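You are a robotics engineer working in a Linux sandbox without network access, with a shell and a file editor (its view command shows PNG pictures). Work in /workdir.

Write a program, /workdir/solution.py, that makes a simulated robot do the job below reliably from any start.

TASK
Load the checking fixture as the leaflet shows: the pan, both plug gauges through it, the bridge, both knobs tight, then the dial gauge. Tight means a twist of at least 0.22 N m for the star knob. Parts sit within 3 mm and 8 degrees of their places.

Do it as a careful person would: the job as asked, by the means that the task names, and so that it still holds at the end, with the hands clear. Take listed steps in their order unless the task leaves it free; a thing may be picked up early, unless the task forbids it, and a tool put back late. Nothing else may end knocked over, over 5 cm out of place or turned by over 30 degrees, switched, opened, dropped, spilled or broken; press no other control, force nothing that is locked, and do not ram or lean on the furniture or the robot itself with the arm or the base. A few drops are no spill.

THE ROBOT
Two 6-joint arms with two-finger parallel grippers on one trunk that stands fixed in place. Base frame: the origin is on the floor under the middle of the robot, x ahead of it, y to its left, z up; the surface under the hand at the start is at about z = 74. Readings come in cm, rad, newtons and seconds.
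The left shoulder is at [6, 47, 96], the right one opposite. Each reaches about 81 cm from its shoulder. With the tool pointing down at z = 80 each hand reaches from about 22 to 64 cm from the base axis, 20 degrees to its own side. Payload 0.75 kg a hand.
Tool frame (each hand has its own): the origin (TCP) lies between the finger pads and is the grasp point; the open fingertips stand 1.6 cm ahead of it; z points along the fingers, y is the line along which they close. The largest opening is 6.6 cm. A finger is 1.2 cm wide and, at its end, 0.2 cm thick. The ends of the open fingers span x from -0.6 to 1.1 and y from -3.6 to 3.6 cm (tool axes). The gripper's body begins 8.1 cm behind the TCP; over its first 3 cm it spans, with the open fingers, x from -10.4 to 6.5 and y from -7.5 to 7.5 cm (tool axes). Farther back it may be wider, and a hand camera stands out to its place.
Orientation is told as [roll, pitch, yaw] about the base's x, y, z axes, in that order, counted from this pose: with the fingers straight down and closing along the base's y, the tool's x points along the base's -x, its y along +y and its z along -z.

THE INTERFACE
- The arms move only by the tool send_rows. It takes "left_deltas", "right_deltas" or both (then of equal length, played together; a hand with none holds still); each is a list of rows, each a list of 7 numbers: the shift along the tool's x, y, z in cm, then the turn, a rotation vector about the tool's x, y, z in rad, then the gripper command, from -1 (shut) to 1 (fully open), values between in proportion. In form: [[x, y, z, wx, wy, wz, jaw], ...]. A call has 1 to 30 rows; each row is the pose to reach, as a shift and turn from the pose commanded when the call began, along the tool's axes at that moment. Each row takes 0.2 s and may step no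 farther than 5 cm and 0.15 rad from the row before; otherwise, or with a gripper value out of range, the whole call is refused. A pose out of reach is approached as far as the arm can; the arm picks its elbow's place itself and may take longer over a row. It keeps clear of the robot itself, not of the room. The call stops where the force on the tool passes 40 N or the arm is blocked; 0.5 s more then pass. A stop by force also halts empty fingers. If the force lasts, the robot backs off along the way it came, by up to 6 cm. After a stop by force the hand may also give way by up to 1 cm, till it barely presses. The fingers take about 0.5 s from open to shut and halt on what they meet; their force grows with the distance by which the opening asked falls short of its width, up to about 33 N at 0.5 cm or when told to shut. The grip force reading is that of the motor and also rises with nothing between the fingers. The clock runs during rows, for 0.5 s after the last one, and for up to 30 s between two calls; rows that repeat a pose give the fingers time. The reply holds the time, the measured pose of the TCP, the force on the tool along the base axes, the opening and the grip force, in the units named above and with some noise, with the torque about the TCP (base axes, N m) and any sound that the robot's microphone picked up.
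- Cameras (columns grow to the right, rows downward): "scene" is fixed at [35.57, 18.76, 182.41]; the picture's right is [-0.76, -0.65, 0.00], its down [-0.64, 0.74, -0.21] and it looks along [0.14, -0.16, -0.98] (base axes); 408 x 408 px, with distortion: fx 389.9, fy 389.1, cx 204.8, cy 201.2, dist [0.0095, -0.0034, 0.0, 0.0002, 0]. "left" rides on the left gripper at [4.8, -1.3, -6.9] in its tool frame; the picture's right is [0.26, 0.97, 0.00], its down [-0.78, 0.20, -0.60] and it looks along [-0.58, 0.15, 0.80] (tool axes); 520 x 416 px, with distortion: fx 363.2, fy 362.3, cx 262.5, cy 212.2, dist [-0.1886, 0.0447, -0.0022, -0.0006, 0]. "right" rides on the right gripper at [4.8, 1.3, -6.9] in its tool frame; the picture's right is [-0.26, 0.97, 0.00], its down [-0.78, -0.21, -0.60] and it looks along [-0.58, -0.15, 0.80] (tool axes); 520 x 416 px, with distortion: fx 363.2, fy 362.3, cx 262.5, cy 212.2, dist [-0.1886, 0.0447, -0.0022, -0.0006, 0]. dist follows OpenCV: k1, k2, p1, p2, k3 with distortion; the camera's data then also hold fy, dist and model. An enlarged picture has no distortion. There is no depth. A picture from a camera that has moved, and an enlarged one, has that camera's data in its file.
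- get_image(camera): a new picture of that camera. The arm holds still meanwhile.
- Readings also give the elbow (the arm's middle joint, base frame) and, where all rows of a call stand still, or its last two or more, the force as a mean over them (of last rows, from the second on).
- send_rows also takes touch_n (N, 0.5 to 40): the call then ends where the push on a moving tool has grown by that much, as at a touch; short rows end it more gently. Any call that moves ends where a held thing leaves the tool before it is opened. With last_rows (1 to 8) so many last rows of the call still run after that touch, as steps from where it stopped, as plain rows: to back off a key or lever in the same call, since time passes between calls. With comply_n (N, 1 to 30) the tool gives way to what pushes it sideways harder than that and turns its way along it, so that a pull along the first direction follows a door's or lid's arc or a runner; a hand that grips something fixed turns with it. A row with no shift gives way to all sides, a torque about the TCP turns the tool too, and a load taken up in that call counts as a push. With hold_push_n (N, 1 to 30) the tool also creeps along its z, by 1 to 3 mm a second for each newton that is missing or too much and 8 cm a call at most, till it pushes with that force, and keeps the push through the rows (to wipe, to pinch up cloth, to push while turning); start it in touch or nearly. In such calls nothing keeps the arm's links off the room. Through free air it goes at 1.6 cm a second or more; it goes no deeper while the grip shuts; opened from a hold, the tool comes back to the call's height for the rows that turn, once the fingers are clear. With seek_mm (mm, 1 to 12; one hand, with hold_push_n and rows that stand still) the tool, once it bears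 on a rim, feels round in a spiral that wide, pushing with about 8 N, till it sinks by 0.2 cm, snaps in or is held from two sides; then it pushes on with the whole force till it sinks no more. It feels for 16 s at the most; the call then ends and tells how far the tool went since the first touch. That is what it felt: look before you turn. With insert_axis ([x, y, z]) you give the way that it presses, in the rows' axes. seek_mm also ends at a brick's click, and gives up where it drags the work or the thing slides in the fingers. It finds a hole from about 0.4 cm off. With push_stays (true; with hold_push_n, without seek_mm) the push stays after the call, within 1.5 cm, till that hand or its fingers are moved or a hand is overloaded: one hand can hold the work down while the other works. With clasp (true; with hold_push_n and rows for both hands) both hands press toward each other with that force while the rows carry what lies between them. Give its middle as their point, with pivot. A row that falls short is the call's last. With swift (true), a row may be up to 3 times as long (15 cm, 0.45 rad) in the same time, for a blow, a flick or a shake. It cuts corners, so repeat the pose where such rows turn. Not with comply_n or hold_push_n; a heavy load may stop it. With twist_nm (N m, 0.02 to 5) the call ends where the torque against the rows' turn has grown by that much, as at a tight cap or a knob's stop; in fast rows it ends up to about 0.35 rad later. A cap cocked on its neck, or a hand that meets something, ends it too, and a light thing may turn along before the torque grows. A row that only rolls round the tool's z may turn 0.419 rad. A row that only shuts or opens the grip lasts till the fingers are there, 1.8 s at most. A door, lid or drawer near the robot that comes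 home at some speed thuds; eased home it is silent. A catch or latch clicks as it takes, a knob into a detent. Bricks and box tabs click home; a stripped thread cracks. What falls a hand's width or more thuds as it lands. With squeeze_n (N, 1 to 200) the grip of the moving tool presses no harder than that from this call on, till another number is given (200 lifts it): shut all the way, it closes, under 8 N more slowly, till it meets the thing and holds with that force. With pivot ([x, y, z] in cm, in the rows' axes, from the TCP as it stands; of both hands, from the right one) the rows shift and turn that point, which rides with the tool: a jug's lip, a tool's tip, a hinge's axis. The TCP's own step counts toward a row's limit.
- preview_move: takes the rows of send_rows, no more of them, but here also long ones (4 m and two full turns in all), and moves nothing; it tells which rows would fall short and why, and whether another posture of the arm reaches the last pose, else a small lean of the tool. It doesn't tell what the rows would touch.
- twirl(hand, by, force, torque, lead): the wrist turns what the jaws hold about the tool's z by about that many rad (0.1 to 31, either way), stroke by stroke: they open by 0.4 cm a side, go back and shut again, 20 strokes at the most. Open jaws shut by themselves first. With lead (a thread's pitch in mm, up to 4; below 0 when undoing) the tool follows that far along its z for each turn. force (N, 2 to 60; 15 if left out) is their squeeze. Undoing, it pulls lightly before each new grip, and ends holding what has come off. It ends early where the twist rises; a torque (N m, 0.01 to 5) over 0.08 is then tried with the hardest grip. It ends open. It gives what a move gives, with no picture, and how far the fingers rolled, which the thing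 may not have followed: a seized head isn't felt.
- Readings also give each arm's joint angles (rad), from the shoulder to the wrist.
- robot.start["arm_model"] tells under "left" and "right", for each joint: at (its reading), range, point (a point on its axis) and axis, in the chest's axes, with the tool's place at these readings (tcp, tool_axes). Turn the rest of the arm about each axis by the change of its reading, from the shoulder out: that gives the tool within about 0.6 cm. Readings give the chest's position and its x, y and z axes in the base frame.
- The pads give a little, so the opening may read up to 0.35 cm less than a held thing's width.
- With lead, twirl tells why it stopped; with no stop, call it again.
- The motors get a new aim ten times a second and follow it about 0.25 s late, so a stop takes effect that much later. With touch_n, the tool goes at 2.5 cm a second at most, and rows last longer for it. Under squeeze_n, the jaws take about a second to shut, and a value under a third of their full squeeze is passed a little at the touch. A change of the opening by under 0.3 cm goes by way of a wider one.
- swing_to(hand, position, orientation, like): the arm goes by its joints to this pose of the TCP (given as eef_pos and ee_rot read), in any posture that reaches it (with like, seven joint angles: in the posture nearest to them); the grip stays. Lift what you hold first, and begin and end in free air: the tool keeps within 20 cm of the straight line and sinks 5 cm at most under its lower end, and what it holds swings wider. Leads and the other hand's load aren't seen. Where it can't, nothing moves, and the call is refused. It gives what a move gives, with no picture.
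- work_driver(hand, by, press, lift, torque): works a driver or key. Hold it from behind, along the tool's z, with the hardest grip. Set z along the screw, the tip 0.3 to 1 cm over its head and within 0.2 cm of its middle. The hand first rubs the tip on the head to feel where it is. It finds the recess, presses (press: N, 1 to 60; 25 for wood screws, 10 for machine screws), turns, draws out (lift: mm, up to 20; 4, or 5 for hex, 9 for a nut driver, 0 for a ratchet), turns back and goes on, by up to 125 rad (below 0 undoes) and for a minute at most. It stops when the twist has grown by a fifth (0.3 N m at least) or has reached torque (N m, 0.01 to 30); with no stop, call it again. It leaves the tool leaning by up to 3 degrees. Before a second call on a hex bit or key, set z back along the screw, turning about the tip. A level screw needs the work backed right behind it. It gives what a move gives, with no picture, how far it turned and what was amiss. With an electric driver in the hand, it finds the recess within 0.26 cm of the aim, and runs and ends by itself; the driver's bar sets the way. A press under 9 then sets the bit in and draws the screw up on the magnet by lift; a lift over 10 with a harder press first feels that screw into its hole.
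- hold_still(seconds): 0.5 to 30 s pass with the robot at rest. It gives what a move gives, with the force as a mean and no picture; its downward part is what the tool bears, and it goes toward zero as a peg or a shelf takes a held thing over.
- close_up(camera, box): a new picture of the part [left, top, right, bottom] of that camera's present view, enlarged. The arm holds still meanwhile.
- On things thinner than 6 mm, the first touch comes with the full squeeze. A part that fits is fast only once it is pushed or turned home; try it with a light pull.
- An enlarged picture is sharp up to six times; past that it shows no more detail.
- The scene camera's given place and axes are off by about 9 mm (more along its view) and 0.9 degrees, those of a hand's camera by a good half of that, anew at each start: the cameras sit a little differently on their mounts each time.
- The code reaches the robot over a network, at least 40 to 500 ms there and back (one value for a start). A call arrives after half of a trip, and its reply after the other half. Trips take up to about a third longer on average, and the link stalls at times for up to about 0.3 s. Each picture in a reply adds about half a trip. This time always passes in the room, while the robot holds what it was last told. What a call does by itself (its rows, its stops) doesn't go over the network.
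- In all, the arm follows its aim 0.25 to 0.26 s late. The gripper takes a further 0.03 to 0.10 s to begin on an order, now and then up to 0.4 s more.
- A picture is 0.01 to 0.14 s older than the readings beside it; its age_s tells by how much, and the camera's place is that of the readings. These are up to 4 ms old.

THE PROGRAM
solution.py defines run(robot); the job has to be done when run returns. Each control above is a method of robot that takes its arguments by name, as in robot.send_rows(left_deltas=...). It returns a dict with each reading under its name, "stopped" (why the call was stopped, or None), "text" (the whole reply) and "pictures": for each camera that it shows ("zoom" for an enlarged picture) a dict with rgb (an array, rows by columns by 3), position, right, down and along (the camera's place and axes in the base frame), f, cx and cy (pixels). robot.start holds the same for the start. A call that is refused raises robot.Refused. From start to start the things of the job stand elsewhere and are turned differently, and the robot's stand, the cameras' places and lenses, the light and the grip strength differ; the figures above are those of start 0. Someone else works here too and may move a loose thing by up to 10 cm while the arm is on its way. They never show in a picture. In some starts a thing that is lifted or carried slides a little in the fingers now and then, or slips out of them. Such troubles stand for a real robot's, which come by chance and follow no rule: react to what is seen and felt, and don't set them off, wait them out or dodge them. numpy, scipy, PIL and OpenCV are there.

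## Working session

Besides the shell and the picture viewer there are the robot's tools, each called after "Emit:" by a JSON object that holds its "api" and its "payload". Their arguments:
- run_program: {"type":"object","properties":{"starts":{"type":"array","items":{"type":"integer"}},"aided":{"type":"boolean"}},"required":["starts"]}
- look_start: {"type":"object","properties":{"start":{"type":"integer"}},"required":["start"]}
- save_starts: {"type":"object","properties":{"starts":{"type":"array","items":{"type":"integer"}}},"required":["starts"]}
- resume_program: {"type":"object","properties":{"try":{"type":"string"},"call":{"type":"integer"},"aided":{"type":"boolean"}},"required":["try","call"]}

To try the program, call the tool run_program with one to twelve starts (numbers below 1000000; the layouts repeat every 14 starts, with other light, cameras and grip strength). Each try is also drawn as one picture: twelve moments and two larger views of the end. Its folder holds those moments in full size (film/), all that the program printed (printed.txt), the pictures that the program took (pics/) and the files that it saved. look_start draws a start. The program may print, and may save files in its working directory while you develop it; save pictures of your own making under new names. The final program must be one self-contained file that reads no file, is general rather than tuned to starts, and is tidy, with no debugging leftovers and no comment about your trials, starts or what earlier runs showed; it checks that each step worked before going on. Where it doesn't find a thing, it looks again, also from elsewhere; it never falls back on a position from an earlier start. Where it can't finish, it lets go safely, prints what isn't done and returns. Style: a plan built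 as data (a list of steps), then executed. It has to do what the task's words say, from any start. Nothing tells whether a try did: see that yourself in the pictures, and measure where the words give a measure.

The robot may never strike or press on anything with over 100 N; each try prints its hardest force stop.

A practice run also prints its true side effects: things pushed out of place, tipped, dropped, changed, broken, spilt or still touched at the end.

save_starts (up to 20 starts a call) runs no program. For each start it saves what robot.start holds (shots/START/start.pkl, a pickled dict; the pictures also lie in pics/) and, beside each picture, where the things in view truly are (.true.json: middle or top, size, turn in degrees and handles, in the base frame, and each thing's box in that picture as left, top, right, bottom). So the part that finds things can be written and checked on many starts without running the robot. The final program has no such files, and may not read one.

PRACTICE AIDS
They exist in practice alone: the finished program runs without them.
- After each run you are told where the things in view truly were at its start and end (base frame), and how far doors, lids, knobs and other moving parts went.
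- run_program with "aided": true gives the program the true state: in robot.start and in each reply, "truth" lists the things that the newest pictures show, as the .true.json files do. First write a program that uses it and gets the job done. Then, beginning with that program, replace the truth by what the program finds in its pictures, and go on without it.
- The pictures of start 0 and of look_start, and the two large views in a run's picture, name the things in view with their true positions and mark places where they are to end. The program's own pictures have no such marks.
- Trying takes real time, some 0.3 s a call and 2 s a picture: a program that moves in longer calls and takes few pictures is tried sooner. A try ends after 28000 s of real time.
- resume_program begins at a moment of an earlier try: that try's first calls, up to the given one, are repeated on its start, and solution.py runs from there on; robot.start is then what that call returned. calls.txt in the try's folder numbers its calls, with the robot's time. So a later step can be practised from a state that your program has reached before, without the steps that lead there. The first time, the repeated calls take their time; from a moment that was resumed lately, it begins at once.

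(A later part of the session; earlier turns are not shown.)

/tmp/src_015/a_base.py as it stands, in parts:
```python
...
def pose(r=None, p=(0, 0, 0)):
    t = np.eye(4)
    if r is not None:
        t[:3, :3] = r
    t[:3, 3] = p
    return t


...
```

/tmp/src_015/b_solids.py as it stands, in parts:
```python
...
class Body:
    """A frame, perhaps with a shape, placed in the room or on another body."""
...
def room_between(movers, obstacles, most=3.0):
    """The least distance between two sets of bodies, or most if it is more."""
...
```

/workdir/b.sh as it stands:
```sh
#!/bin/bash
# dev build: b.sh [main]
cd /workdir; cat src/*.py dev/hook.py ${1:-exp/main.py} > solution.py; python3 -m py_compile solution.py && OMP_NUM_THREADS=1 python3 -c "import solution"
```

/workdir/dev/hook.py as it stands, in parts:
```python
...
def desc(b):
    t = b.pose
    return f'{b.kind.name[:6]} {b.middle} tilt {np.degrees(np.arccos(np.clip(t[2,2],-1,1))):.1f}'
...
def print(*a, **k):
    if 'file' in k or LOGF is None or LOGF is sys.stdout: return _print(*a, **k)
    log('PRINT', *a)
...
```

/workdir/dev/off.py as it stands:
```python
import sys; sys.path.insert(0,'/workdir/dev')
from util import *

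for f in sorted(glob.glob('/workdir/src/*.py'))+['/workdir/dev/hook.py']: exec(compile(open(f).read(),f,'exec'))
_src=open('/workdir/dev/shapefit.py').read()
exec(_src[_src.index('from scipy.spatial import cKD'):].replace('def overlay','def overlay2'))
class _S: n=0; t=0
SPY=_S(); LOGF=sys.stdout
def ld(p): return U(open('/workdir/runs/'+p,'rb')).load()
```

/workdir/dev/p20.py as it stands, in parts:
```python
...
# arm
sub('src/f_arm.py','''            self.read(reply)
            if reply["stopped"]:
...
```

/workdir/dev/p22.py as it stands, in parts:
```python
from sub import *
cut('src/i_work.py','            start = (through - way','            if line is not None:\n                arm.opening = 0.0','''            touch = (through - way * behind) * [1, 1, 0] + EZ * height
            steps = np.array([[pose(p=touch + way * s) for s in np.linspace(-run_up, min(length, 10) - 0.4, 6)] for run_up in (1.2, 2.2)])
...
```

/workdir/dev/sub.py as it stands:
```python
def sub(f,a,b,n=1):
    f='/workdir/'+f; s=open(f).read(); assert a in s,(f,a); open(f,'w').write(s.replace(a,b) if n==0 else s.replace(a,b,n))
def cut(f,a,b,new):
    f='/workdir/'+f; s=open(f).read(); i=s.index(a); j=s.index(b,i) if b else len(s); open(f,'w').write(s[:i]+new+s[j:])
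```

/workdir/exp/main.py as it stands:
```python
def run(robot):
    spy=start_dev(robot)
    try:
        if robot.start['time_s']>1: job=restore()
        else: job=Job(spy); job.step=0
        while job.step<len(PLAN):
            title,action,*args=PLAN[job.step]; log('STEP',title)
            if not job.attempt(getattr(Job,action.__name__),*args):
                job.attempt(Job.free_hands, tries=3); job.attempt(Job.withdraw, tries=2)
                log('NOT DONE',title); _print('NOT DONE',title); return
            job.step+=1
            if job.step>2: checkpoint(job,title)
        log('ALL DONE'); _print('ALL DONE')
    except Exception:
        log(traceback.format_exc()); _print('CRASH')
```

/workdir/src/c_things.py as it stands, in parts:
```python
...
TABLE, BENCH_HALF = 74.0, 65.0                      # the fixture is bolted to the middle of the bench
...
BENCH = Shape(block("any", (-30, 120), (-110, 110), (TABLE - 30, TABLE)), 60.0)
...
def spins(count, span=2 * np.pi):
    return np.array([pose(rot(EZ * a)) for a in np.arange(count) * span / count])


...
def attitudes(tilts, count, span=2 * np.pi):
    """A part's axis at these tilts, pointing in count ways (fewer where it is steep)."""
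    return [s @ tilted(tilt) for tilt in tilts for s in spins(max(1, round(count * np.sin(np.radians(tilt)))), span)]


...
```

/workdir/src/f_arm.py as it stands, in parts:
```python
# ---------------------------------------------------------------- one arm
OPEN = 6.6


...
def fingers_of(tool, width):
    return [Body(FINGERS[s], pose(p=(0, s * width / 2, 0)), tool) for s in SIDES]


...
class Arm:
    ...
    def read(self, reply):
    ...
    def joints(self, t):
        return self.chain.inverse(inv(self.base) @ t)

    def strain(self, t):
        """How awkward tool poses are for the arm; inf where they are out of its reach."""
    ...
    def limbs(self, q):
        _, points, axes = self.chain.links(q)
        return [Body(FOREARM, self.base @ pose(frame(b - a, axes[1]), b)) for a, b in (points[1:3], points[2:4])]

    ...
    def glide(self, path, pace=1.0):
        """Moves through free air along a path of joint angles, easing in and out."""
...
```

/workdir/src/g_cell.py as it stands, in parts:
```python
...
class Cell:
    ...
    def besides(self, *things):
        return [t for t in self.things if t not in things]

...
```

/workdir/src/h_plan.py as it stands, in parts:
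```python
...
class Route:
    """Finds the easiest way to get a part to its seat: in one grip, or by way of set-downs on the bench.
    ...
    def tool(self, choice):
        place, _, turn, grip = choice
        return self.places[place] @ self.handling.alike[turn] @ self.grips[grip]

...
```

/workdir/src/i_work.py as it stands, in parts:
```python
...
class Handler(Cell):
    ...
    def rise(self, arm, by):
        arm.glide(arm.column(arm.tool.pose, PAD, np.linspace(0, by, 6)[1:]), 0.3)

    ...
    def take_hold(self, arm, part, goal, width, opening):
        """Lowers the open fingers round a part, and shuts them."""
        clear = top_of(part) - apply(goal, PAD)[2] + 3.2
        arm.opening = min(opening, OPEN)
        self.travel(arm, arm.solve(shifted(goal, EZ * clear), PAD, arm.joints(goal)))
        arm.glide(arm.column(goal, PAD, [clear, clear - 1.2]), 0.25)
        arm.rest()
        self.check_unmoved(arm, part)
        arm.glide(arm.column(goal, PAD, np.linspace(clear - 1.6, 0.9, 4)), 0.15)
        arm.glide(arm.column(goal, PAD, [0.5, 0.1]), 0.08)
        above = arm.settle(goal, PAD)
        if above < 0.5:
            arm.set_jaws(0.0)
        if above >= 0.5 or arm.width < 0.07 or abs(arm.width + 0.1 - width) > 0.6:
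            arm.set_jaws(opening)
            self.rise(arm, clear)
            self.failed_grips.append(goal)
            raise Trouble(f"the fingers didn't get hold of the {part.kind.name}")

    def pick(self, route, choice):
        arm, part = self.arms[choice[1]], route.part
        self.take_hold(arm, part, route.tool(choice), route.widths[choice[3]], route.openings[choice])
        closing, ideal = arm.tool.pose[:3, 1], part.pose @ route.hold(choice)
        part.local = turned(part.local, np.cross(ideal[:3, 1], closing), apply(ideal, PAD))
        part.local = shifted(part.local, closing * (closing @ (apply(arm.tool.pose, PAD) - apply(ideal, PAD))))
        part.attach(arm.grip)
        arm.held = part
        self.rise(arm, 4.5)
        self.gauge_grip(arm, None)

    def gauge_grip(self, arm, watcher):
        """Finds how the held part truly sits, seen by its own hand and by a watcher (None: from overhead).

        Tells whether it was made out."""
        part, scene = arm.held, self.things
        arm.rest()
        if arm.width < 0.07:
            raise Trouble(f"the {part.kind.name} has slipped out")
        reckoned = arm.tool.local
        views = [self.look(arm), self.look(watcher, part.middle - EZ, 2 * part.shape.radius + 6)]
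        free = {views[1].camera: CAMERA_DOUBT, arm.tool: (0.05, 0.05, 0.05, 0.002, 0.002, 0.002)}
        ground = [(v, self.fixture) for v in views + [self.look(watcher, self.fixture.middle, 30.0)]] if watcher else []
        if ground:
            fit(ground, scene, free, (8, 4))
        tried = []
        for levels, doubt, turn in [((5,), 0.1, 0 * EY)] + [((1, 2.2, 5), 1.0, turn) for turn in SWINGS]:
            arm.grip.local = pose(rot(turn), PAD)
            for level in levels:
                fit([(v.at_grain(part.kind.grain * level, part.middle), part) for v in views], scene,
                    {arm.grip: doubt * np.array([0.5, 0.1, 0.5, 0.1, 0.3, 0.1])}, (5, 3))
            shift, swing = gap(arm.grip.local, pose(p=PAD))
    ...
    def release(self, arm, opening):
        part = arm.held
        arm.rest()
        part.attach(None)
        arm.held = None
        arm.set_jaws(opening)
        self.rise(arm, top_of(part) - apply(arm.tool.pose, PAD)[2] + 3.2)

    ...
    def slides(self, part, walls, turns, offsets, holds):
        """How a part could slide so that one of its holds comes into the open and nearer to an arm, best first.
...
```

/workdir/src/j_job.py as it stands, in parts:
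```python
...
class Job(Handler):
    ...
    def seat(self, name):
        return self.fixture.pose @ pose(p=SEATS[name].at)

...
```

View /workdir/dev/t.png

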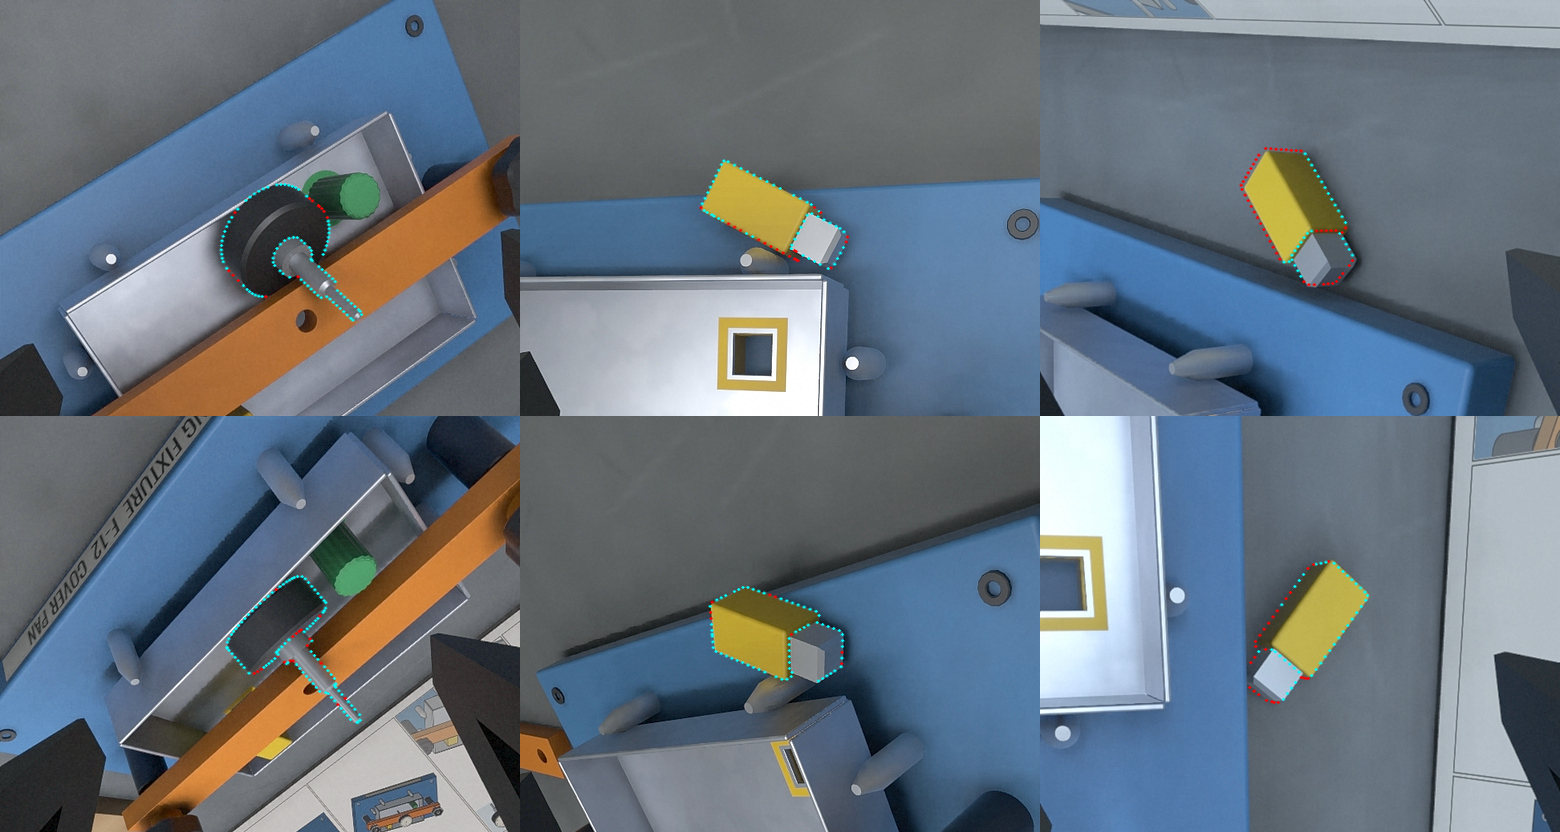

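```bash
cd /workdir && cat dev/cl.sh; grep -n "force on the tool" runs/018*/log.txt | cut -c1-110; awk -F'[[ ]' '$2>=693 && $2<=722' runs/018_start115/log.txt | cut -c1-200; dev/cl.sh 018_start115 706 714 | cut -c1-210
```

```text
#!/bin/bash
# cl.sh RUN from to
awk -v a=$2 -v b=$3 '/^[0-9]/{n=$1} n>=a && n<=b' /workdir/runs/$1/calls_dev.txt | grep -v "^     P" | sed 's/send_rows //; s/, 0.0, /, /; s/, / /g; s/  */ /g' | cut -c1-${W:-170}
runs/018_start112/log.txt:74:[231 427s]   ! send_rows stopped in row 8 (right hand): the force on the tool pas
runs/018_start115/log.txt:209:[712 1506s]   ! send_rows stopped in row 8 (right hand): the force on the tool p
runs/018_start115/log.txt:212:[714 1510s]   ! send_rows stopped in row 5 (right hand): the force on the tool p
runs/018_start122/log.txt:249:[868 1572s]   ! send_rows stopped in row 6 (left hand): the force on the tool pa
runs/018_start122/log.txt:255:[872 1578s]   ! send_rows stopped in row 5 (left hand): the force on the tool pa
runs/018_start122/log.txt:261:[876 1583s]   ! send_rows stopped in row 5 (left hand): the force on the tool pa
[693 1401s] CHECKPOINT run the left knob down
[693 1401s] STEP put the right knob on its stud
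[695 1401s] find star knob star k [54.3  -4.93 77.3 ] tilt 45.0
[695 1401s] route star k inf 
[703 1457s] inspect right star k [53.82 -4.88 78.61] tilt 44.7 moved [-0.48  0.06  1.3 ] low 3.30 score 0.43
[703 1457s] route star k 4.3 r@s58(54,-5) lean21 a40 o1.2 c3.7 > r@0(51,-16) lean40 a40 o1.8 c0.5
[710 1502s] settle 1 [-0.67 -0.03 -0.65]
[712 1506s]   ! send_rows stopped in row 8 (right hand): the force on the tool passed its limit at 40 N (the readings are from after the stop); the commanded pose is now the measured one []
[712 1506s] PRINT Trying again: the right arm was stopped on its way
[713 1508s] route star k 0.3 r@0(52,-17) lean43 a43 o1.8 c0.3
[714 1510s]   ! send_rows stopped in row 5 (right hand): the force on the tool passed its limit at 40 N (the readings are from after the stop); the commanded pose is now the measured one []
[714 1510s] PRINT Trying again: the right arm was stopped on its way
[715 1511s] route star k 0.3 r@0(52,-17) lean43 a43 o1.8 c0.3
706 1495.6 right n2 p[55.14 -5.42 83.72] F[5.3 3.9 -1.3] T[0.04 -0.07 -0.04] w4.48 g0.1 q[0.627 0.995 0.752 0.281 1.082 0.492]
 moved [0. 0. 0. 0. 0. 0.] miss [-0.02 0.04 0.03 -0.19 0. 0. ] lag [-0.13 2.06 0.27 -0.17 0.02 -0.03]
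708 1498.6 right n8 p[55.19 -5.25 81.62] F[-0.4 -0.2 1.8] T[-0.12 0.21 0.04] w4.48 g0.0 q[0.627 1.031 0.752 0.291 1.051 0.476]
 moved [ 0. 2.01 0. 0.45 -1.84 -0.69] miss [ 0.02 0.07 -0.02 0.11 0.05 -0.23] lag [-0.1 0.54 0.24 -0.21 0.17 -0.07]
709 1500.8 right n7 p[55.18 -5.28 80.88] F[-4.4 -4.8 2.3] T[-0.09 0.2 0.03] w4.48 g0.1 q[0.627 1.042 0.756 0.291 1.038 0.476]
 moved [ 0. 0.71 0. -0.11 -0.66 0.09] miss [ 0.02 -0.11 0.23 0.11 -0.07 -0.1 ] lag [-0.09 0.42 0.47 -0.12 0.09 -0.12]
710 1502.0 right n2 p[55.2 -5.28 80.72] F[9.1 6.9 -1.5] T[-0.07 0.13 0.0] w4.48 g0.0 q[0.627 1.044 0.759 0.291 1.035 0.475]
 moved [0. 0. 0. 0. 0. 0.] miss [-0. 0.1 0.12 0.01 -0.22 -0.06] lag [-0.1 2.15 0.54 -0.03 -0.21 -0.22]
711 1503.5 right n2 p[55.21 -5.29 80.74] F[7.4 5.3 -0.7] T[-0.06 0.1 0.02] w3.27 g25.6 q[0.627 1.044 0.759 0.291 1.035 0.475]
712 1506.2 right n8 p[55.32 -6.16 82.08] F[-10.3 -7.5 -3.0] T[0.13 -0.16 -0.08] w3.27 g25.7 q[0.618 1.025 0.744 0.272 1.091 0.499]
 moved [ 0. -4.33 0. -0.41 3.1 1.08] miss [-0.53 3.24 -0.84 -0.69 0.12 0.28] lag [-0.1 2.12 0.52 -0.03 -0.16 -0.21]
713 1507.5 right n2 p[55.11 -6.35 81.43] F[11.5 6.6 -1.7] T[-0.12 0.17 0.02] w3.27 g25.6 q[0.616 1.026 0.761 0.272 1.082 0.497]
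 moved [0. 0. 0. 0. 0. 0.] miss [-0.03 0.08 0.99 0.02 -0.49 -0.11] lag [-0.12 2.2 1.52 -0.01 -0.65 -0.32]
714 1509.5 right n6 p[55.19 -6.66 81.57] F[-8.0 -5.9 -2.5] T[0.13 -0.2 -0.1] w3.27 g25.2 q[0.613 1.009 0.791 0.274 1.063 0.494]
 moved [ 0. -5.42 0. 0. 0. 0. ] miss [-0.24 4.45 1.71 0.06 -1.1 -0.19] lag [-0.12 2.17 1.07 -0.01 -0.55 -0.3 ]
```

```bash
cd /workdir && awk -F'[[ ]' '$2>=780 && $2<=900' runs/018_start122/log.txt | cut -c1-170 | grep -v settle; dev/cl.sh 018_start122 866 872 | cut -c1-210;  dev/cl.sh 018_start112 229 231
```

```text
[781 1321s] PRINT INJECT drop dial g [53.61 -2.56 90.12] tilt 8.5 [ 1.65 -1.87 16.12]
[782 1322s]   ! send_rows None ['heard: thud']
[783 1324s] PRINT Trying again: the right arm was stopped on its way
[786 1325s] find dial gauge dial g [53.53 -2.76 79.56] tilt 45.8
[786 1325s] route dial g 3.5 r@s142(55,-2) lean30 a60 o1.8 c2.4 > r@0(51,-1) lean60 a60 o1.8 c1.1
[792 1361s] inspect right dial g [53.47 -2.76 79.57] tilt 45.2 moved [-0.06  0.    0.01] low 3.39 score 0.76
[792 1361s] sits dial False [ 15.3  -20.45  -8.27]
[792 1361s] route dial g 3.4 r@s33(55,-3) lean26 a60 o1.8 c2.3 > r@0(51,-1) lean60 a60 o1.8 c1.1
[802 1397s]   ! send_rows stopped in row 6 (right hand): the held thing left the tool; the commanded pose is now the measured one []
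[802 1397s] PRINT Trying again: the right arm was stopped on its way
[812 1398s] find dial gauge NONE
[817 1416s] find dial gauge dial g [53.47 -2.19 79.56] tilt 46.0
[817 1416s] route dial g 3.5 l@s142(55,-1) lean34 a60 o1.8 c2.4 > l@0(51,-1) lean60 a60 o1.8 c1.1
[823 1446s] inspect left dial g [53.39 -2.23 79.53] tilt 45.6 moved [-0.08 -0.04 -0.03] low 3.36 score 0.59
[823 1446s] sits dial False [ 14.5  -15.15  -8.74]
[823 1446s] route dial g 3.4 r@s33(54,-2) lean25 a60 o1.8 c2.3 > r@0(51,-1) lean60 a60 o1.8 c1.1
[833 1480s]   ! send_rows stopped in row 6 (right hand): the held thing left the tool; the commanded pose is now the measured one []
[833 1480s] PRINT Trying again: the right arm was stopped on its way
[843 1481s] find dial gauge NONE
[849 1505s] find dial gauge dial g [53.6  -1.35 78.94] tilt 46.3
[849 1505s] route dial g 3.5 l@s32(55,-1) lean27 a60 o1.8 c2.4 > l@0(51,-1) lean60 a60 o1.8 c1.1
[855 1542s] inspect left dial g [53.36 -1.42 79.5 ] tilt 45.9 moved [-0.24 -0.07  0.55] low 3.34 score 0.65
[855 1542s] sits dial False [14.22 -7.07 -9.06]
[855 1542s] route dial g 3.1 l@s142(55,-1) lean32 a60 o1.8 c2.0 > l@0(51,-1) lean60 a60 o1.8 c1.1
[867 1569s] gauge S dial g [53.52 -0.53 79.56] tilt 43.9 score 0.46 change [-0.65 -0.03  1.08]mm [ 0.41 -2.1  -1.1 ]deg
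[867 1569s] picked dial gauge width 4.05 of 4.2
[867 1569s] route dial g 1.2 l@0(51,-1) lean68 a68 o1.8 c1.2
[868 1572s]   ! send_rows stopped in row 6 (left hand): the force on the tool passed its limit at 40 N (the readings are from after the stop); the commanded pose is now t
[868 1572s] PRINT Trying again: the left arm was stopped on its way
[869 1573s] route dial g 1.2 l@0(51,-1) lean68 a68 o1.8 c1.2
[870 1575s]   ! send_rows stopped in row 5 (left hand): the arm was blocked; the commanded pose is now the measured one []
[870 1575s] PRINT Trying again: the left arm was stopped on its way
[871 1576s] route dial g 1.2 l@0(51,-1) lean68 a68 o1.8 c1.2
[872 1578s]   ! send_rows stopped in row 5 (left hand): the force on the tool passed its limit at 40 N (the readings are from after the stop); the commanded pose is now t
[872 1578s] PRINT Trying again: the left arm was stopped on its way
[873 1579s] route dial g 1.2 l@0(51,-1) lean68 a68 o1.8 c1.2
[874 1581s]   ! send_rows stopped in row 5 (left hand): the arm was blocked; the commanded pose is now the measured one []
[874 1581s] PRINT Trying again: the left arm was stopped on its way
[875 1582s] route dial g 1.2 l@0(51,-1) lean68 a68 o1.8 c1.2
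[876 1583s]   ! send_rows stopped in row 5 (left hand): the force on the tool passed its limit at 40 N (the readings are from after the stop); the commanded pose is now t
[876 1583s] PRINT Trying again: the left arm was stopped on its way
[877 1584s] route dial g 1.2 l@0(51,-1) lean68 a68 o1.8 c1.2
[886 1598s] gauge W dial g [51.92 -1.01 87.47] tilt 11.4 score 0.83 change [ 1.54  0.76 -0.15]mm [  6.72 -11.15   4.57]deg
[886 1598s] route dial g 0.6 l@0(51,-1) lean57 a57 o1.8 c0.6
[892 1606s] gauge W dial g [51.99 -0.68 85.54] tilt 1.6 score 0.77 change [ 0.06 -0.05 -0.17]mm [ 0.14 -0.09  0.09]deg
[897 1612s] trim 5 calls; miss [-0.59 -0.84 -0.61] [-0.03 -0.71  0.21] above 1.51
868 1572.2 left n21 p[55.1 0.29 83.08] F[-1.0 1.6 -2.0] T[-0.18 -0.07 0.0] w4.05 g32.6 q[0.77 0.997 0.812 -0.04 0.799 0.672]
 moved [ 16.55 -6.4 16.51 -74.15 10.74 64.45] miss [-16.64 6.31 -16.59 74.13 -10.27 -64.85] lag [-0.38 2.49 0.61 0.73 -0.33 -0.2 ]
869 1573.2 left n2 p[55.1 0.29 83.07] F[-1.8 1.0 -1.2] T[-0.18 -0.1 0.01] w4.05 g32.9 q[0.77 0.997 0.812 -0.04 0.799 0.672]
 moved [0. 0. 0. 0. 0. 0.] miss [-0. 0.01 0. 0. -0. 0. ] lag [-0.38 2.5 0.61 0.73 -0.33 -0.2 ]
870 1575.1 left n5 p[55.19 0.54 83.16] F[6.1 -4.4 -0.5] T[0.19 0.16 0.02] w4.05 g32.9 q[0.766 0.988 0.827 -0.04 0.791 0.672]
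 moved [ 0. -5.08 0. 0. 0. 0. ] miss [-0.21 4.57 0.86 0.02 -0.47 -0. ] lag [-0.38 2.5 0.61 0.73 -0.33 -0.2 ]
871 1576.1 left n2 p[55.18 0.53 83.13] F[4.6 -4.7 0.2] T[0.18 0.14 0.03] w4.05 g32.9 q[0.766 0.988 0.827 -0.038 0.789 0.672]
 moved [0. 0. 0. 0. 0. 0.] miss [-0.01 0.02 0.03 0.09 -0.09 -0.01] lag [-0.39 2.51 0.65 0.82 -0.42 -0.21]
872 1577.8 left n5 p[55.21 0.73 83.19] F[-0.9 0.9 -1.2] T[-0.15 -0.09 0.01] w4.05 g33.0 q[0.763 0.979 0.841 -0.04 0.782 0.672]
 moved [ 0. -5.09 0. 0. 0. 0. ] miss [-0.12 4.62 0.82 -0.1 -0.41 -0.02] lag [-0.39 2.51 0.64 0.81 -0.4 -0.21]
229 419.0 right n2 p[62.77 -3.88 81.27] F[-1.0 0.3 -0.8] T[0.1 -0.1 0.01] w4.1 g0.4 q[0.611 1.187 0.531 0.192 0.815 -0.426]
 moved [0. 0. 0. 0. 0. 0.] miss [ 0.01 0.02 -0.07 -0. 0.09 -0.02] lag [ 0.12 1.91 -0.25 -0.04 0.42 0.18]
230 424.8 right n2 p[62.21 -3.34 81.23] F[-6.2 -1.7 0.3] T[0.14 0.04 0.22] w2.57 g33.1 q[0.621 1.187 0.529 0.192 0.822 -0.435]
231 426.9 right n8 p[61.8 -3.5 82.29] F[7.5 4.9 0.8] T[-0.11 0.11 0.03] w2.48 g0.1 q[0.623 1.157 0.546 0.188 0.852 -0.433]
 moved [ 0. -4.17 0. -0.54 3.28 0.92] miss [ 0.08 2.46 0.98 0.3 -1.55 -0.84] lag [ 0.12 1.9 -0.24 -0.04 0.4 0.19]
```

```bash
cd /workdir && export OMP_NUM_THREADS=1; PYTHONPATH=dev python3 - <<'E'
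from sub import *
sub('src/i_work.py','''        arm.held = part
        self.rise(arm, 4.5)
        self.gauge_grip(arm, None)
''','''        arm.held = part
        try:
            self.draw_out(arm)
        except Trouble:
            if arm.width >= EMPTY:
                self.failed_grips.append(route.tool(choice))
                self.release(arm, route.openings[choice])
            raise
        self.gauge_grip(arm, None)

    def draw_out(self, arm):
        """Lifts what the hand has just gripped; from under an overhang it is first drawn out at a slant."""
        def lifts(way):
            return np.array([pose(p=way * far) for far in np.linspace(0.6, 3.6, 6)])

        def freedom(way):
            snags = sum(room_between([Body(b.shape, lift @ b.pose) for b in movers], walls, 0.0) for lift in lifts(way))
            return snags + 0.4 * (way[2] == 1) + 0.2 * way[2] - 0.1 * min(arm.strain(lifts(way) @ arm.tool.pose).max(), 20)
        movers, walls = [arm.held] + fingers_of(arm.tool, arm.width), self.besides(arm.held)
        way = max((turn[:3, 2] for turn in attitudes((0, 20, 40, 60), 12)), key=freedom)
        if way[2] < 1:
            arm.glide(arm.joints(lifts(way) @ arm.tool.pose), 0.12)
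        self.rise(arm, 4.5)
''')
import glob
for f in glob.glob('src/*.py'):
    s=open(f).read(); n=s.replace('arm.width < 0.07','arm.width < EMPTY')
    if n!=s: open(f,'w').write(n)
sub('src/f_arm.py','OPEN = 6.6\n','OPEN, EMPTY = 6.6, 0.07     # the jaws\' widest opening, and the least that they read with something between them\n')
E
cat > dev/t9.py <<'E'
from off import *
for r in ('120','112'):
    f=sorted(glob.glob(f'/workdir/runs/018_start{r}/dbg/*_inspect.pkl'))[-1]
    c,L,a=ld(f[len('/workdir/runs/'):]); part=a[1]; print(desc(part),part.pose[:3,2])
    R=Route(c,part,c.seat('square plug'))
    src=R.costs[R.source:]; print(np.isfinite(src).sum((0,2,3)), np.isfinite(src[0]).sum())
    idx=np.argwhere(np.isfinite(src)); res=[]
    others=[b for b in R.obstacles if b.shape is not BENCH]
    for p,a_,t,g in idx:
        ch=(p+R.source,a_,t,g); arm=c.arms[a_]; tool=Body(None,R.tool(ch))
        bulk=room_between(arm.bulk(tool)+arm.limbs(arm.joints(tool.local)),R.obstacles,2)
        fg=fingers_of(tool,R.widths[g]+0.7)
        res.append((round(room_between(fg,others,.8),2),round(bulk,2),round(room_between(fg,[part],.8),2),round(min(f.lowest for f in fg)-TABLE,2),p,a_,int(np.degrees(np.arccos(-tool.local[2,2])))))
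    for x in sorted(res,reverse=True)[:8]: print(np.array(x))
    walls=others
    print([ (np.round(w,1),l) for w,o,l in c.slides(part,walls,spins(36),[0],[part.shape.centre])][:12])
E
cd dev; python3 t9.py
```

```text
square [61.66 -7.05 74.84] tilt 89.9 [0.62 0.79 0.  ]
[  0 650] 6
[ 0.03  0.63  0.13  0.48 47.    1.   45.  ]
[-0.07 -0.37  0.06  0.23 30.    1.   52.  ]
[-0.1   0.88  0.28  0.36  5.    1.   43.  ]
[ -0.1    0.56   0.06   0.35 145.     1.    42.  ]
[-0.11  0.75  0.23  0.35 14.    1.   39.  ]
[ -0.11   0.43   0.14   0.16 105.     1.    45.  ]
[-0.12  0.43  0.25  0.42 47.    1.   45.  ]
[-0.13 -0.76  0.1   0.5  47.    1.   55.  ]
[(array([ 0.2, -1. ,  0. ]), np.float64(10.0)), (array([ 0.3, -0.9,  0. ]), np.float64(8.0)), (array([ 0.2, -1. ,  0. ]), np.float64(8.0)), (array([ 0.3, -0.9,  0. ]), np.float64(6.0)), (array([ 0.6, -0.8,  0. ]), np.float64(4.0)), (array([-0., -1.,  0.]), np.float64(10.0)), (array([ 0.5, -0.9,  0. ]), np.float64(6.0)), (array([ 0.5, -0.9,  0. ]), np.float64(4.0)), (array([ 0.2, -1. ,  0. ]), np.float64(6.0)), (array([-0., -1.,  0.]), np.float64(8.0)), (array([ 0.3, -0.9,  0. ]), np.float64(4.0)), (array([ 0.8, -0.6,  0. ]), np.float64(4.0))]
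square [64.05 -0.95 76.85] tilt 89.8 [0.46 0.89 0.  ]
[0 0] 0
[(array([-0.3, -0.9,  0. ]), np.float64(12.0)), (array([-0.2, -1. ,  0. ]), np.float64(12.0)), (array([-0.3, -0.9,  0. ]), np.float64(10.0)), (array([-0., -1.,  0.]), np.float64(12.0)), (array([-0.2, -1. ,  0. ]), np.float64(10.0)), (array([ 0.3, -0.9,  0. ]), np.float64(12.0)), (array([-0.3, -0.9,  0. ]), np.float64(8.0)), (array([ 0.6, -0.8,  0. ]), np.float64(12.0)), (array([ 0.2, -1. ,  0. ]), np.float64(12.0)), (array([ 0.5, -0.9,  0. ]), np.float64(12.0)), (array([-0.2, -1. ,  0. ]), np.float64(8.0)), (array([ 0.6, -0.8,  0. ]), np.float64(10.0))]
```

```bash
cd /workdir && export OMP_NUM_THREADS=1; ./b.sh && cat dev/sm.sh; df -h . | tail -1; du -sh runs
```

```text
#!/bin/bash
# sm.sh RUN : summary of troubles
for d in /workdir/runs/$1_*; do echo "== $(basename $d)"; grep -E "PRINT|  ! |REJECTED|sight failed|Error|DONE$2" $d/log.txt | grep -v "stops so far: [0-9]*, the hardest at [0-9.]* N'\]$" | sed 's/PRINT Trying again: //; s/; the commanded pose.*//' | cut -c1-${W:-170} | awk '{k=$0; sub(/^\[[^]]*\]/,"",k); if(k==p){n++}else{if(n)print "   x"n+1; n=0; print}; p=k} END{if(n)print "   x"n+1}' | head -${H:-14}; done
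/dev/vda        252G  5.3G   76G   7% /
3.6G	runs
```

Emit:
{"api": "run_program", "payload": {"starts": [200,201,202,203,204,205,206,207,208,209,210,211], "aided": true}}

```text
start 200: the program ran to its end; ended at 1212 s after 671 calls; force stops 0; side effects: none; picture: runs/019_start200/film.png
truly, at the start (base frame, cm): cover pan middle [44.0, 24.3, 75.4], turned 67.0 degrees; round plug gauge middle [36.4, 3.1, 76.2], turned -119.0 degrees; square plug gauge middle [44.7, -30.1, 76.2], turned -124.0 degrees; clamp bridge middle [57.9, 28.8, 74.6], turned -84.0 degrees; dial gauge middle [42.1, -14.8, 75.3], turned -35.0 degrees; star knob middle [61.7, -0.4, 75.2], turned -82.0 degrees; star knob middle [62.0, -33.0, 75.0], turned -145.0 degrees
truly, at the end (base frame, cm): cover pan middle [52.0, -1.0, 78.6], turned -90.0 degrees; round plug gauge middle [49.2, 3.5, 78.4], turned -24.0 degrees; square plug gauge middle [54.8, -5.5, 78.4], turned -90.0 degrees; clamp bridge middle [52.0, -1.0, 80.6], turned -90.0 degrees; dial gauge middle [52.1, -1.0, 80.4], turned 156.0 degrees; star knob middle [52.0, 9.6, 82.2], turned -59.0 degrees; star knob middle [52.0, -11.6, 82.2], turned 177.0 degrees
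ALL DONE

start 201: the program ran to its end; ended at 1630 s after 927 calls; force stops 0; side effects: none; picture: runs/019_start201/film.png
truly, at the start (base frame, cm): cover pan middle [47.9, 23.6, 75.4], turned 60.0 degrees; round plug gauge middle [62.6, -32.8, 74.9], turned 95.0 degrees; square plug gauge middle [67.2, -25.0, 76.2], turned -20.0 degrees; clamp bridge middle [64.6, 9.3, 74.6], turned 84.0 degrees; dial gauge middle [39.5, -23.7, 75.3], turned 134.0 degrees; star knob middle [53.1, -34.0, 76.6], turned 133.0 degrees; star knob middle [47.2, -45.4, 75.2], turned -7.0 degrees
truly, at the end (base frame, cm): cover pan middle [52.0, -6.0, 78.6], turned -90.0 degrees; round plug gauge middle [49.2, -1.5, 78.4], turned 8.0 degrees; square plug gauge middle [54.8, -10.5, 78.4], turned 0.0 degrees; clamp bridge middle [52.0, -5.9, 80.6], turned -90.0 degrees; dial gauge middle [52.1, -5.9, 80.4], turned -87.0 degrees; star knob middle [52.0, -16.6, 82.2], turned 162.0 degrees; star knob middle [52.0, 4.6, 82.2], turned -155.0 degrees
ALL DONE

start 202: the program ran to its end; ended at 1243 s after 733 calls; force stops 0; side effects: none; picture: runs/019_start202/film.png
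truly, at the start (base frame, cm): cover pan middle [44.1, 24.8, 75.4], turned 85.0 degrees; round plug gauge middle [34.1, -26.4, 76.2], turned -8.0 degrees; square plug gauge middle [38.0, -13.9, 76.2], turned -46.0 degrees; clamp bridge middle [59.3, 33.7, 74.6], turned -105.0 degrees; dial gauge middle [59.4, -27.3, 76.1], turned 75.0 degrees; star knob middle [66.4, -32.3, 75.0], turned -87.0 degrees; star knob middle [68.2, -20.0, 75.0], turned -88.0 degrees
truly, at the end (base frame, cm): cover pan middle [52.0, -1.0, 78.6], turned -90.0 degrees; round plug gauge middle [49.2, 3.5, 78.4], turned 77.0 degrees; square plug gauge middle [54.8, -5.5, 78.4], turned 90.0 degrees; clamp bridge middle [52.0, -1.0, 80.6], turned 90.0 degrees; dial gauge middle [52.0, -1.0, 80.4], turned -135.0 degrees; star knob middle [52.0, 9.6, 82.2], turned 123.0 degrees; star knob middle [52.0, -11.6, 82.2], turned -104.0 degrees
ALL DONE

start 203: the program ran to its end; ended at 1520 s after 834 calls; force stops 0; side effects: none; picture: runs/019_start203/film.png
truly, at the start (base frame, cm): 
truly, at the end (base frame, cm): cover pan middle [52.0, -1.0, 78.6], turned -90.0 degrees; round plug gauge middle [49.2, 3.5, 78.4], turned -168.0 degrees; square plug gauge middle [54.8, -5.5, 78.4], turned 90.0 degrees; clamp bridge middle [52.0, -1.0, 80.6], turned -90.0 degrees; dial gauge middle [52.0, -1.0, 80.4], turned -138.0 degrees; star knob middle [52.0, 9.6, 82.2], turned -170.0 degrees; star knob middle [52.0, -11.6, 82.2], turned 164.0 degrees
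ALL DONE

start 204: the program ran to its end; ended at 1114 s after 678 calls; force stops 0; side effects: none; picture: runs/019_start204/film.png
truly, at the start (base frame, cm): cover pan middle [44.3, 31.7, 75.4], turned 100.0 degrees; round plug gauge middle [47.3, -16.2, 76.2], turned -116.0 degrees; square plug gauge middle [64.2, -30.0, 76.2], turned 85.0 degrees; clamp bridge middle [63.7, 38.2, 74.6], turned -39.0 degrees; dial gauge middle [37.6, -31.2, 75.3], turned -171.0 degrees; star knob middle [62.3, -21.9, 75.0], turned -42.0 degrees; star knob middle [51.3, -32.1, 76.6], turned -155.0 degrees
truly, at the end (base frame, cm): cover pan middle [52.0, -1.0, 78.6], turned -90.0 degrees; round plug gauge middle [49.2, 3.5, 78.4], turned -86.0 degrees; square plug gauge middle [54.8, -5.5, 78.4], turned 90.0 degrees; clamp bridge middle [52.0, -1.0, 80.6], turned -90.0 degrees; dial gauge middle [52.0, -1.0, 80.4], turned 92.0 degrees; star knob middle [52.0, -11.6, 82.2], turned -95.0 degrees; star knob middle [52.0, 9.6, 82.2], turned -2.0 degrees
ALL DONE

start 205: the program ran to its end; ended at 1183 s after 694 calls; force stops 0; side effects: none; picture: runs/019_start205/film.png
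truly, at the start (base frame, cm): cover pan middle [42.8, 24.4, 75.4], turned 73.0 degrees; round plug gauge middle [35.7, 2.1, 76.2], turned -125.0 degrees; square plug gauge middle [65.8, -29.8, 76.2], turned 75.0 degrees; clamp bridge middle [61.9, 36.3, 74.6], turned -86.0 degrees; dial gauge middle [38.2, -6.9, 77.0], turned -109.0 degrees; star knob middle [64.5, 9.9, 75.0], turned -102.0 degrees; star knob middle [46.9, -40.4, 75.2], turned -73.0 degrees
truly, at the end (base frame, cm): cover pan middle [52.0, -1.0, 78.6], turned -90.0 degrees; round plug gauge middle [49.2, 3.5, 78.4], turned -58.0 degrees; square plug gauge middle [54.8, -5.5, 78.4], turned 90.0 degrees; clamp bridge middle [52.1, -1.1, 80.6], turned -90.0 degrees; dial gauge middle [52.0, -1.0, 80.4], turned 164.0 degrees; star knob middle [52.0, 9.6, 82.2], turned -37.0 degrees; star knob middle [52.0, -11.6, 82.2], turned -30.0 degrees
ALL DONE

start 206: the program ran to its end; ended at 1264 s after 739 calls; force stops 0; side effects: none; picture: runs/019_start206/film.png
truly, at the start (base frame, cm): cover pan middle [34.5, 30.0, 75.4], turned 57.0 degrees; round plug gauge middle [36.2, -27.9, 76.2], turned -164.0 degrees; square plug gauge middle [50.3, -18.4, 76.2], turned 149.0 degrees; clamp bridge middle [65.4, 28.5, 74.6], turned -35.0 degrees; dial gauge middle [64.8, -32.6, 75.3], turned -114.0 degrees; star knob middle [61.6, -18.7, 75.0], turned -6.0 degrees; star knob middle [39.7, -18.5, 75.0], turned 89.0 degrees
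truly, at the end (base frame, cm): cover pan middle [52.0, -1.0, 78.6], turned -90.0 degrees; round plug gauge middle [49.2, 3.5, 78.4], turned 91.0 degrees; square plug gauge middle [54.8, -5.5, 78.4], turned 0.0 degrees; clamp bridge middle [52.0, -1.0, 80.6], turned 90.0 degrees; dial gauge middle [52.0, -1.0, 80.4], turned 162.0 degrees; star knob middle [52.0, -11.6, 82.2], turned -98.0 degrees; star knob middle [52.0, 9.6, 82.2], turned 146.0 degrees
ALL DONE

start 207: the program ran to its end; ended at 266 s after 135 calls; force stops 7, the hardest at 40 N; side effects: cf pan is still touched; picture: runs/019_start207/film.png
truly, at the start (base frame, cm): cover pan middle [37.3, 15.4, 75.4], turned -4.0 degrees; round plug gauge middle [38.9, -21.0, 76.2], turned 65.0 degrees; square plug gauge middle [64.2, -23.7, 76.2], turned 2.0 degrees; clamp bridge middle [42.7, -3.5, 74.6], turned 9.0 degrees; dial gauge middle [45.7, -43.7, 76.1], turned -91.0 degrees; star knob middle [48.2, -53.6, 76.6], turned 90.0 degrees; star knob middle [41.2, -33.4, 75.0], turned -148.0 degrees
truly, at the end (base frame, cm): cover pan middle [46.7, 7.8, 79.6], turned -4.0 degrees; round plug gauge middle [38.9, -21.0, 76.2], turned 65.0 degrees; square plug gauge middle [64.2, -23.7, 76.2], turned 2.0 degrees; clamp bridge middle [42.7, -3.5, 74.6], turned 9.0 degrees; dial gauge middle [45.7, -43.7, 76.1], turned -91.0 degrees; star knob middle [48.2, -53.6, 76.6], turned 90.0 degrees; star knob middle [41.2, -33.4, 75.0], turned -148.0 degrees
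NOT DONE seat the pan

start 208: the program ran to its end; ended at 1303 s after 704 calls; force stops 0; side effects: none; picture: runs/019_start208/film.png
truly, at the start (base frame, cm): cover pan middle [40.8, 25.6, 75.4], turned -45.0 degrees; round plug gauge middle [38.9, -0.7, 76.2], turned 74.0 degrees; square plug gauge middle [41.9, -31.8, 76.2], turned -96.0 degrees; clamp bridge middle [55.6, 32.7, 74.6], turned -101.0 degrees; dial gauge middle [61.2, -9.6, 76.3], turned -92.0 degrees; star knob middle [58.7, -44.5, 75.0], turned -127.0 degrees; star knob middle [41.6, -13.0, 75.0], turned 124.0 degrees
truly, at the end (base frame, cm): cover pan middle [52.0, -1.0, 78.6], turned -90.0 degrees; round plug gauge middle [49.2, 3.5, 78.4], turned 115.0 degrees; square plug gauge middle [54.8, -5.5, 78.4], turned 90.0 degrees; clamp bridge middle [52.0, -0.9, 80.6], turned 90.0 degrees; dial gauge middle [52.0, -0.9, 80.4], turned 113.0 degrees; star knob middle [52.0, 9.6, 82.2], turned -134.0 degrees; star knob middle [52.0, -11.6, 82.2], turned 87.0 degrees
ALL DONE

start 209: the program ran to its end; ended at 1592 s after 841 calls; force stops 0; side effects: none; picture: runs/019_start209/film.png
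truly, at the start (base frame, cm): cover pan middle [43.8, 27.4, 75.4], turned 112.0 degrees; round plug gauge middle [47.2, 8.8, 76.2], turned 146.0 degrees; square plug gauge middle [41.5, -5.4, 76.2], turned 8.0 degrees; clamp bridge middle [64.3, 39.9, 74.6], turned 59.0 degrees; dial gauge middle [58.4, -35.0, 76.1], turned -117.0 degrees; star knob middle [59.7, -24.0, 76.6], turned -73.0 degrees; star knob middle [68.7, -32.8, 75.0], turned -87.0 degrees
truly, at the end (base frame, cm): cover pan middle [57.0, 4.0, 78.6], turned -90.0 degrees; round plug gauge middle [54.2, 8.5, 78.4], turned -114.0 degrees; square plug gauge middle [59.8, -0.5, 78.4], turned 0.0 degrees; clamp bridge middle [57.0, 4.0, 80.6], turned -90.0 degrees; dial gauge middle [56.9, 4.0, 80.4], turned 160.0 degrees; star knob middle [57.0, 14.6, 82.2], turned 12.0 degrees; star knob middle [57.0, -6.6, 82.2], turned 175.0 degrees
ALL DONE

start 210: the program ran to its end; ended at 1459 s after 861 calls; force stops 0; side effects: none; picture: runs/019_start210/film.png
truly, at the start (base frame, cm): cover pan middle [38.1, 19.7, 75.4], turned 51.0 degrees; round plug gauge middle [38.4, -17.1, 76.2], turned -150.0 degrees; square plug gauge middle [71.6, -21.3, 76.2], turned -119.0 degrees; clamp bridge middle [62.3, 34.4, 74.6], turned 80.0 degrees; dial gauge middle [59.0, -28.4, 77.7], turned 121.0 degrees; star knob middle [48.2, -31.8, 75.0], turned -22.0 degrees; star knob middle [48.8, -17.2, 75.0], turned -9.0 degrees
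truly, at the end (base frame, cm): cover pan middle [57.0, 4.0, 78.6], turned -90.0 degrees; round plug gauge middle [54.2, 8.5, 78.4], turned -81.0 degrees; square plug gauge middle [59.8, -0.5, 78.4], turned -91.0 degrees; clamp bridge middle [57.0, 4.0, 80.6], turned 90.0 degrees; dial gauge middle [57.0, 4.0, 80.4], turned -108.0 degrees; star knob middle [57.0, 14.6, 82.2], turned 92.0 degrees; star knob middle [57.0, -6.6, 82.2], turned -37.0 degrees
ALL DONE

start 211: the program ran to its end; ended at 2758 s after 2007 calls; force stops 0; side effects: none; picture: runs/019_start211/film.png
truly, at the start (base frame, cm): cover pan middle [45.4, 20.8, 75.4], turned -18.0 degrees; round plug gauge middle [40.7, 4.5, 76.2], turned -67.0 degrees; square plug gauge middle [55.7, -16.0, 76.2], turned 92.0 degrees; clamp bridge middle [55.2, 34.4, 74.6], turned -162.0 degrees; dial gauge middle [43.9, -18.1, 75.3], turned -105.0 degrees; star knob middle [43.1, -29.1, 75.0], turned 146.0 degrees; star knob middle [52.5, -27.4, 76.6], turned -158.0 degrees
truly, at the end (base frame, cm): cover pan middle [52.0, -1.0, 78.6], turned -90.0 degrees; round plug gauge middle [49.2, 3.5, 78.4], turned -52.0 degrees; square plug gauge middle [54.8, -5.5, 78.4], turned 0.0 degrees; clamp bridge middle [52.0, -1.0, 80.6], turned 90.0 degrees; dial gauge middle [43.9, -18.1, 75.3], turned -105.0 degrees; star knob middle [52.6, -7.0, 82.2], turned -143.0 degrees; star knob middle [52.0, 9.6, 82.2], turned 91.0 degrees
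NOT DONE tighten the right knob
```

```bash
cd /workdir; W=130 H=9 dev/sm.sh 019; sed -n '/STEP seat the pan/,$p' runs/019_start207/log.txt | cut -c1-200 | head -22
```

```text
== 019_start200
[671 1212s] ALL DONE
== 019_start201
[129 276s] the bridge was hemmed in
   x2
[927 1630s] ALL DONE
== 019_start202
[733 1243s] ALL DONE
== 019_start203
[148 271s] the bridge was hemmed in
[158 324s] the bridge has moved
[176 361s]   ! send_rows stopped in row 8 (right hand): the held thing left the tool
[176 361s] the right arm was stopped on its way
[834 1520s] ALL DONE
== 019_start204
[678 1114s] ALL DONE
== 019_start205
[694 1183s] ALL DONE
== 019_start206
[739 1264s] ALL DONE
== 019_start207
[28 52s] sight failed left
[91 195s]   ! send_rows stopped in row 6 (right hand): the arm was blocked
[91 195s] the right arm was stopped on its way
[93 198s]   ! send_rows stopped in row 6 (right hand): the arm was blocked
[93 198s] the right arm was stopped on its way
[95 202s]   ! send_rows stopped in row 6 (right hand): the arm was blocked
[95 202s] the right arm was stopped on its way
[97 205s]   ! send_rows stopped in row 6 (right hand): the arm was blocked
[97 205s] the right arm was stopped on its way
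== 019_start208
[244 458s]   ! send_rows stopped in row 8 (left hand): the held thing left the tool
[244 458s] the left arm was stopped on its way
[704 1303s] ALL DONE
== 019_start209
[841 1592s] ALL DONE
== 019_start210
[861 1459s] ALL DONE
== 019_start211
[88 190s]   ! send_rows stopped in row 8 (left hand): the held thing left the tool
[88 190s] the left arm was stopped on its way
[555 953s] the star knob is off its stud
[652 1092s] the star knob isn't where it was
[764 1246s] can't find the star knob
[857 1367s] the star knob isn't where it was
[970 1513s] can't find the star knob
   x10
[2007 2758s] NOT DONE tighten the right knob
[70 157s] STEP seat the pan
[70 157s] route pan 3.0 r@s0(29,17) lean32 a32 o1.8 c1.3 > r@0(51,-12) lean32 a32 o1.2 c1.7
[76 168s] inspect right pan [36.87 17.03 75.4 ] tilt 0.0 moved [-0.03 -0.1  -0.  ] low -0.00 score 0.46
[76 168s] route pan 3.0 r@s0(29,17) lean32 a32 o1.8 c1.3 > r@0(51,-12) lean32 a32 o1.2 c1.7
[85 185s] settle 3 [-1.02  0.24 -1.51]
[90 190s] gauge S pan [36.72 16.74 78.27] tilt 1.6 score 0.53 change [-0.29  0.71 -0.1 ]mm [1.   0.92 0.27]deg
[90 190s] picked pan width 0.14 of 0.2
[90 190s] route pan 1.1 r@0(51,-12) lean32 a32 o1.2 c1.1
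[91 195s]   ! send_rows stopped in row 6 (right hand): the arm was blocked; the commanded pose is now the measured one []
[91 195s] PRINT Trying again: the right arm was stopped on its way
[92 196s] route pan 1.1 r@0(51,-12) lean32 a32 o1.2 c1.1
[93 198s]   ! send_rows stopped in row 6 (right hand): the arm was blocked; the commanded pose is now the measured one []
[93 198s] PRINT Trying again: the right arm was stopped on its way
[94 199s] route pan 1.1 r@0(51,-12) lean32 a32 o1.2 c1.1
[95 202s]   ! send_rows stopped in row 6 (right hand): the arm was blocked; the commanded pose is now the measured one []
[95 202s] PRINT Trying again: the right arm was stopped on its way
[96 203s] route pan 1.1 r@0(51,-12) lean32 a32 o1.2 c1.1
[97 205s]   ! send_rows stopped in row 6 (right hand): the arm was blocked; the commanded pose is now the measured one []
[97 205s] PRINT Trying again: the right arm was stopped on its way
[98 206s] route pan 1.1 r@0(51,-12) lean32 a32 o1.2 c1.1
[99 208s]   ! send_rows stopped in row 6 (right hand): the arm was blocked; the commanded pose is now the measured one []
[99 208s] PRINT Trying again: the right arm was stopped on its way
```

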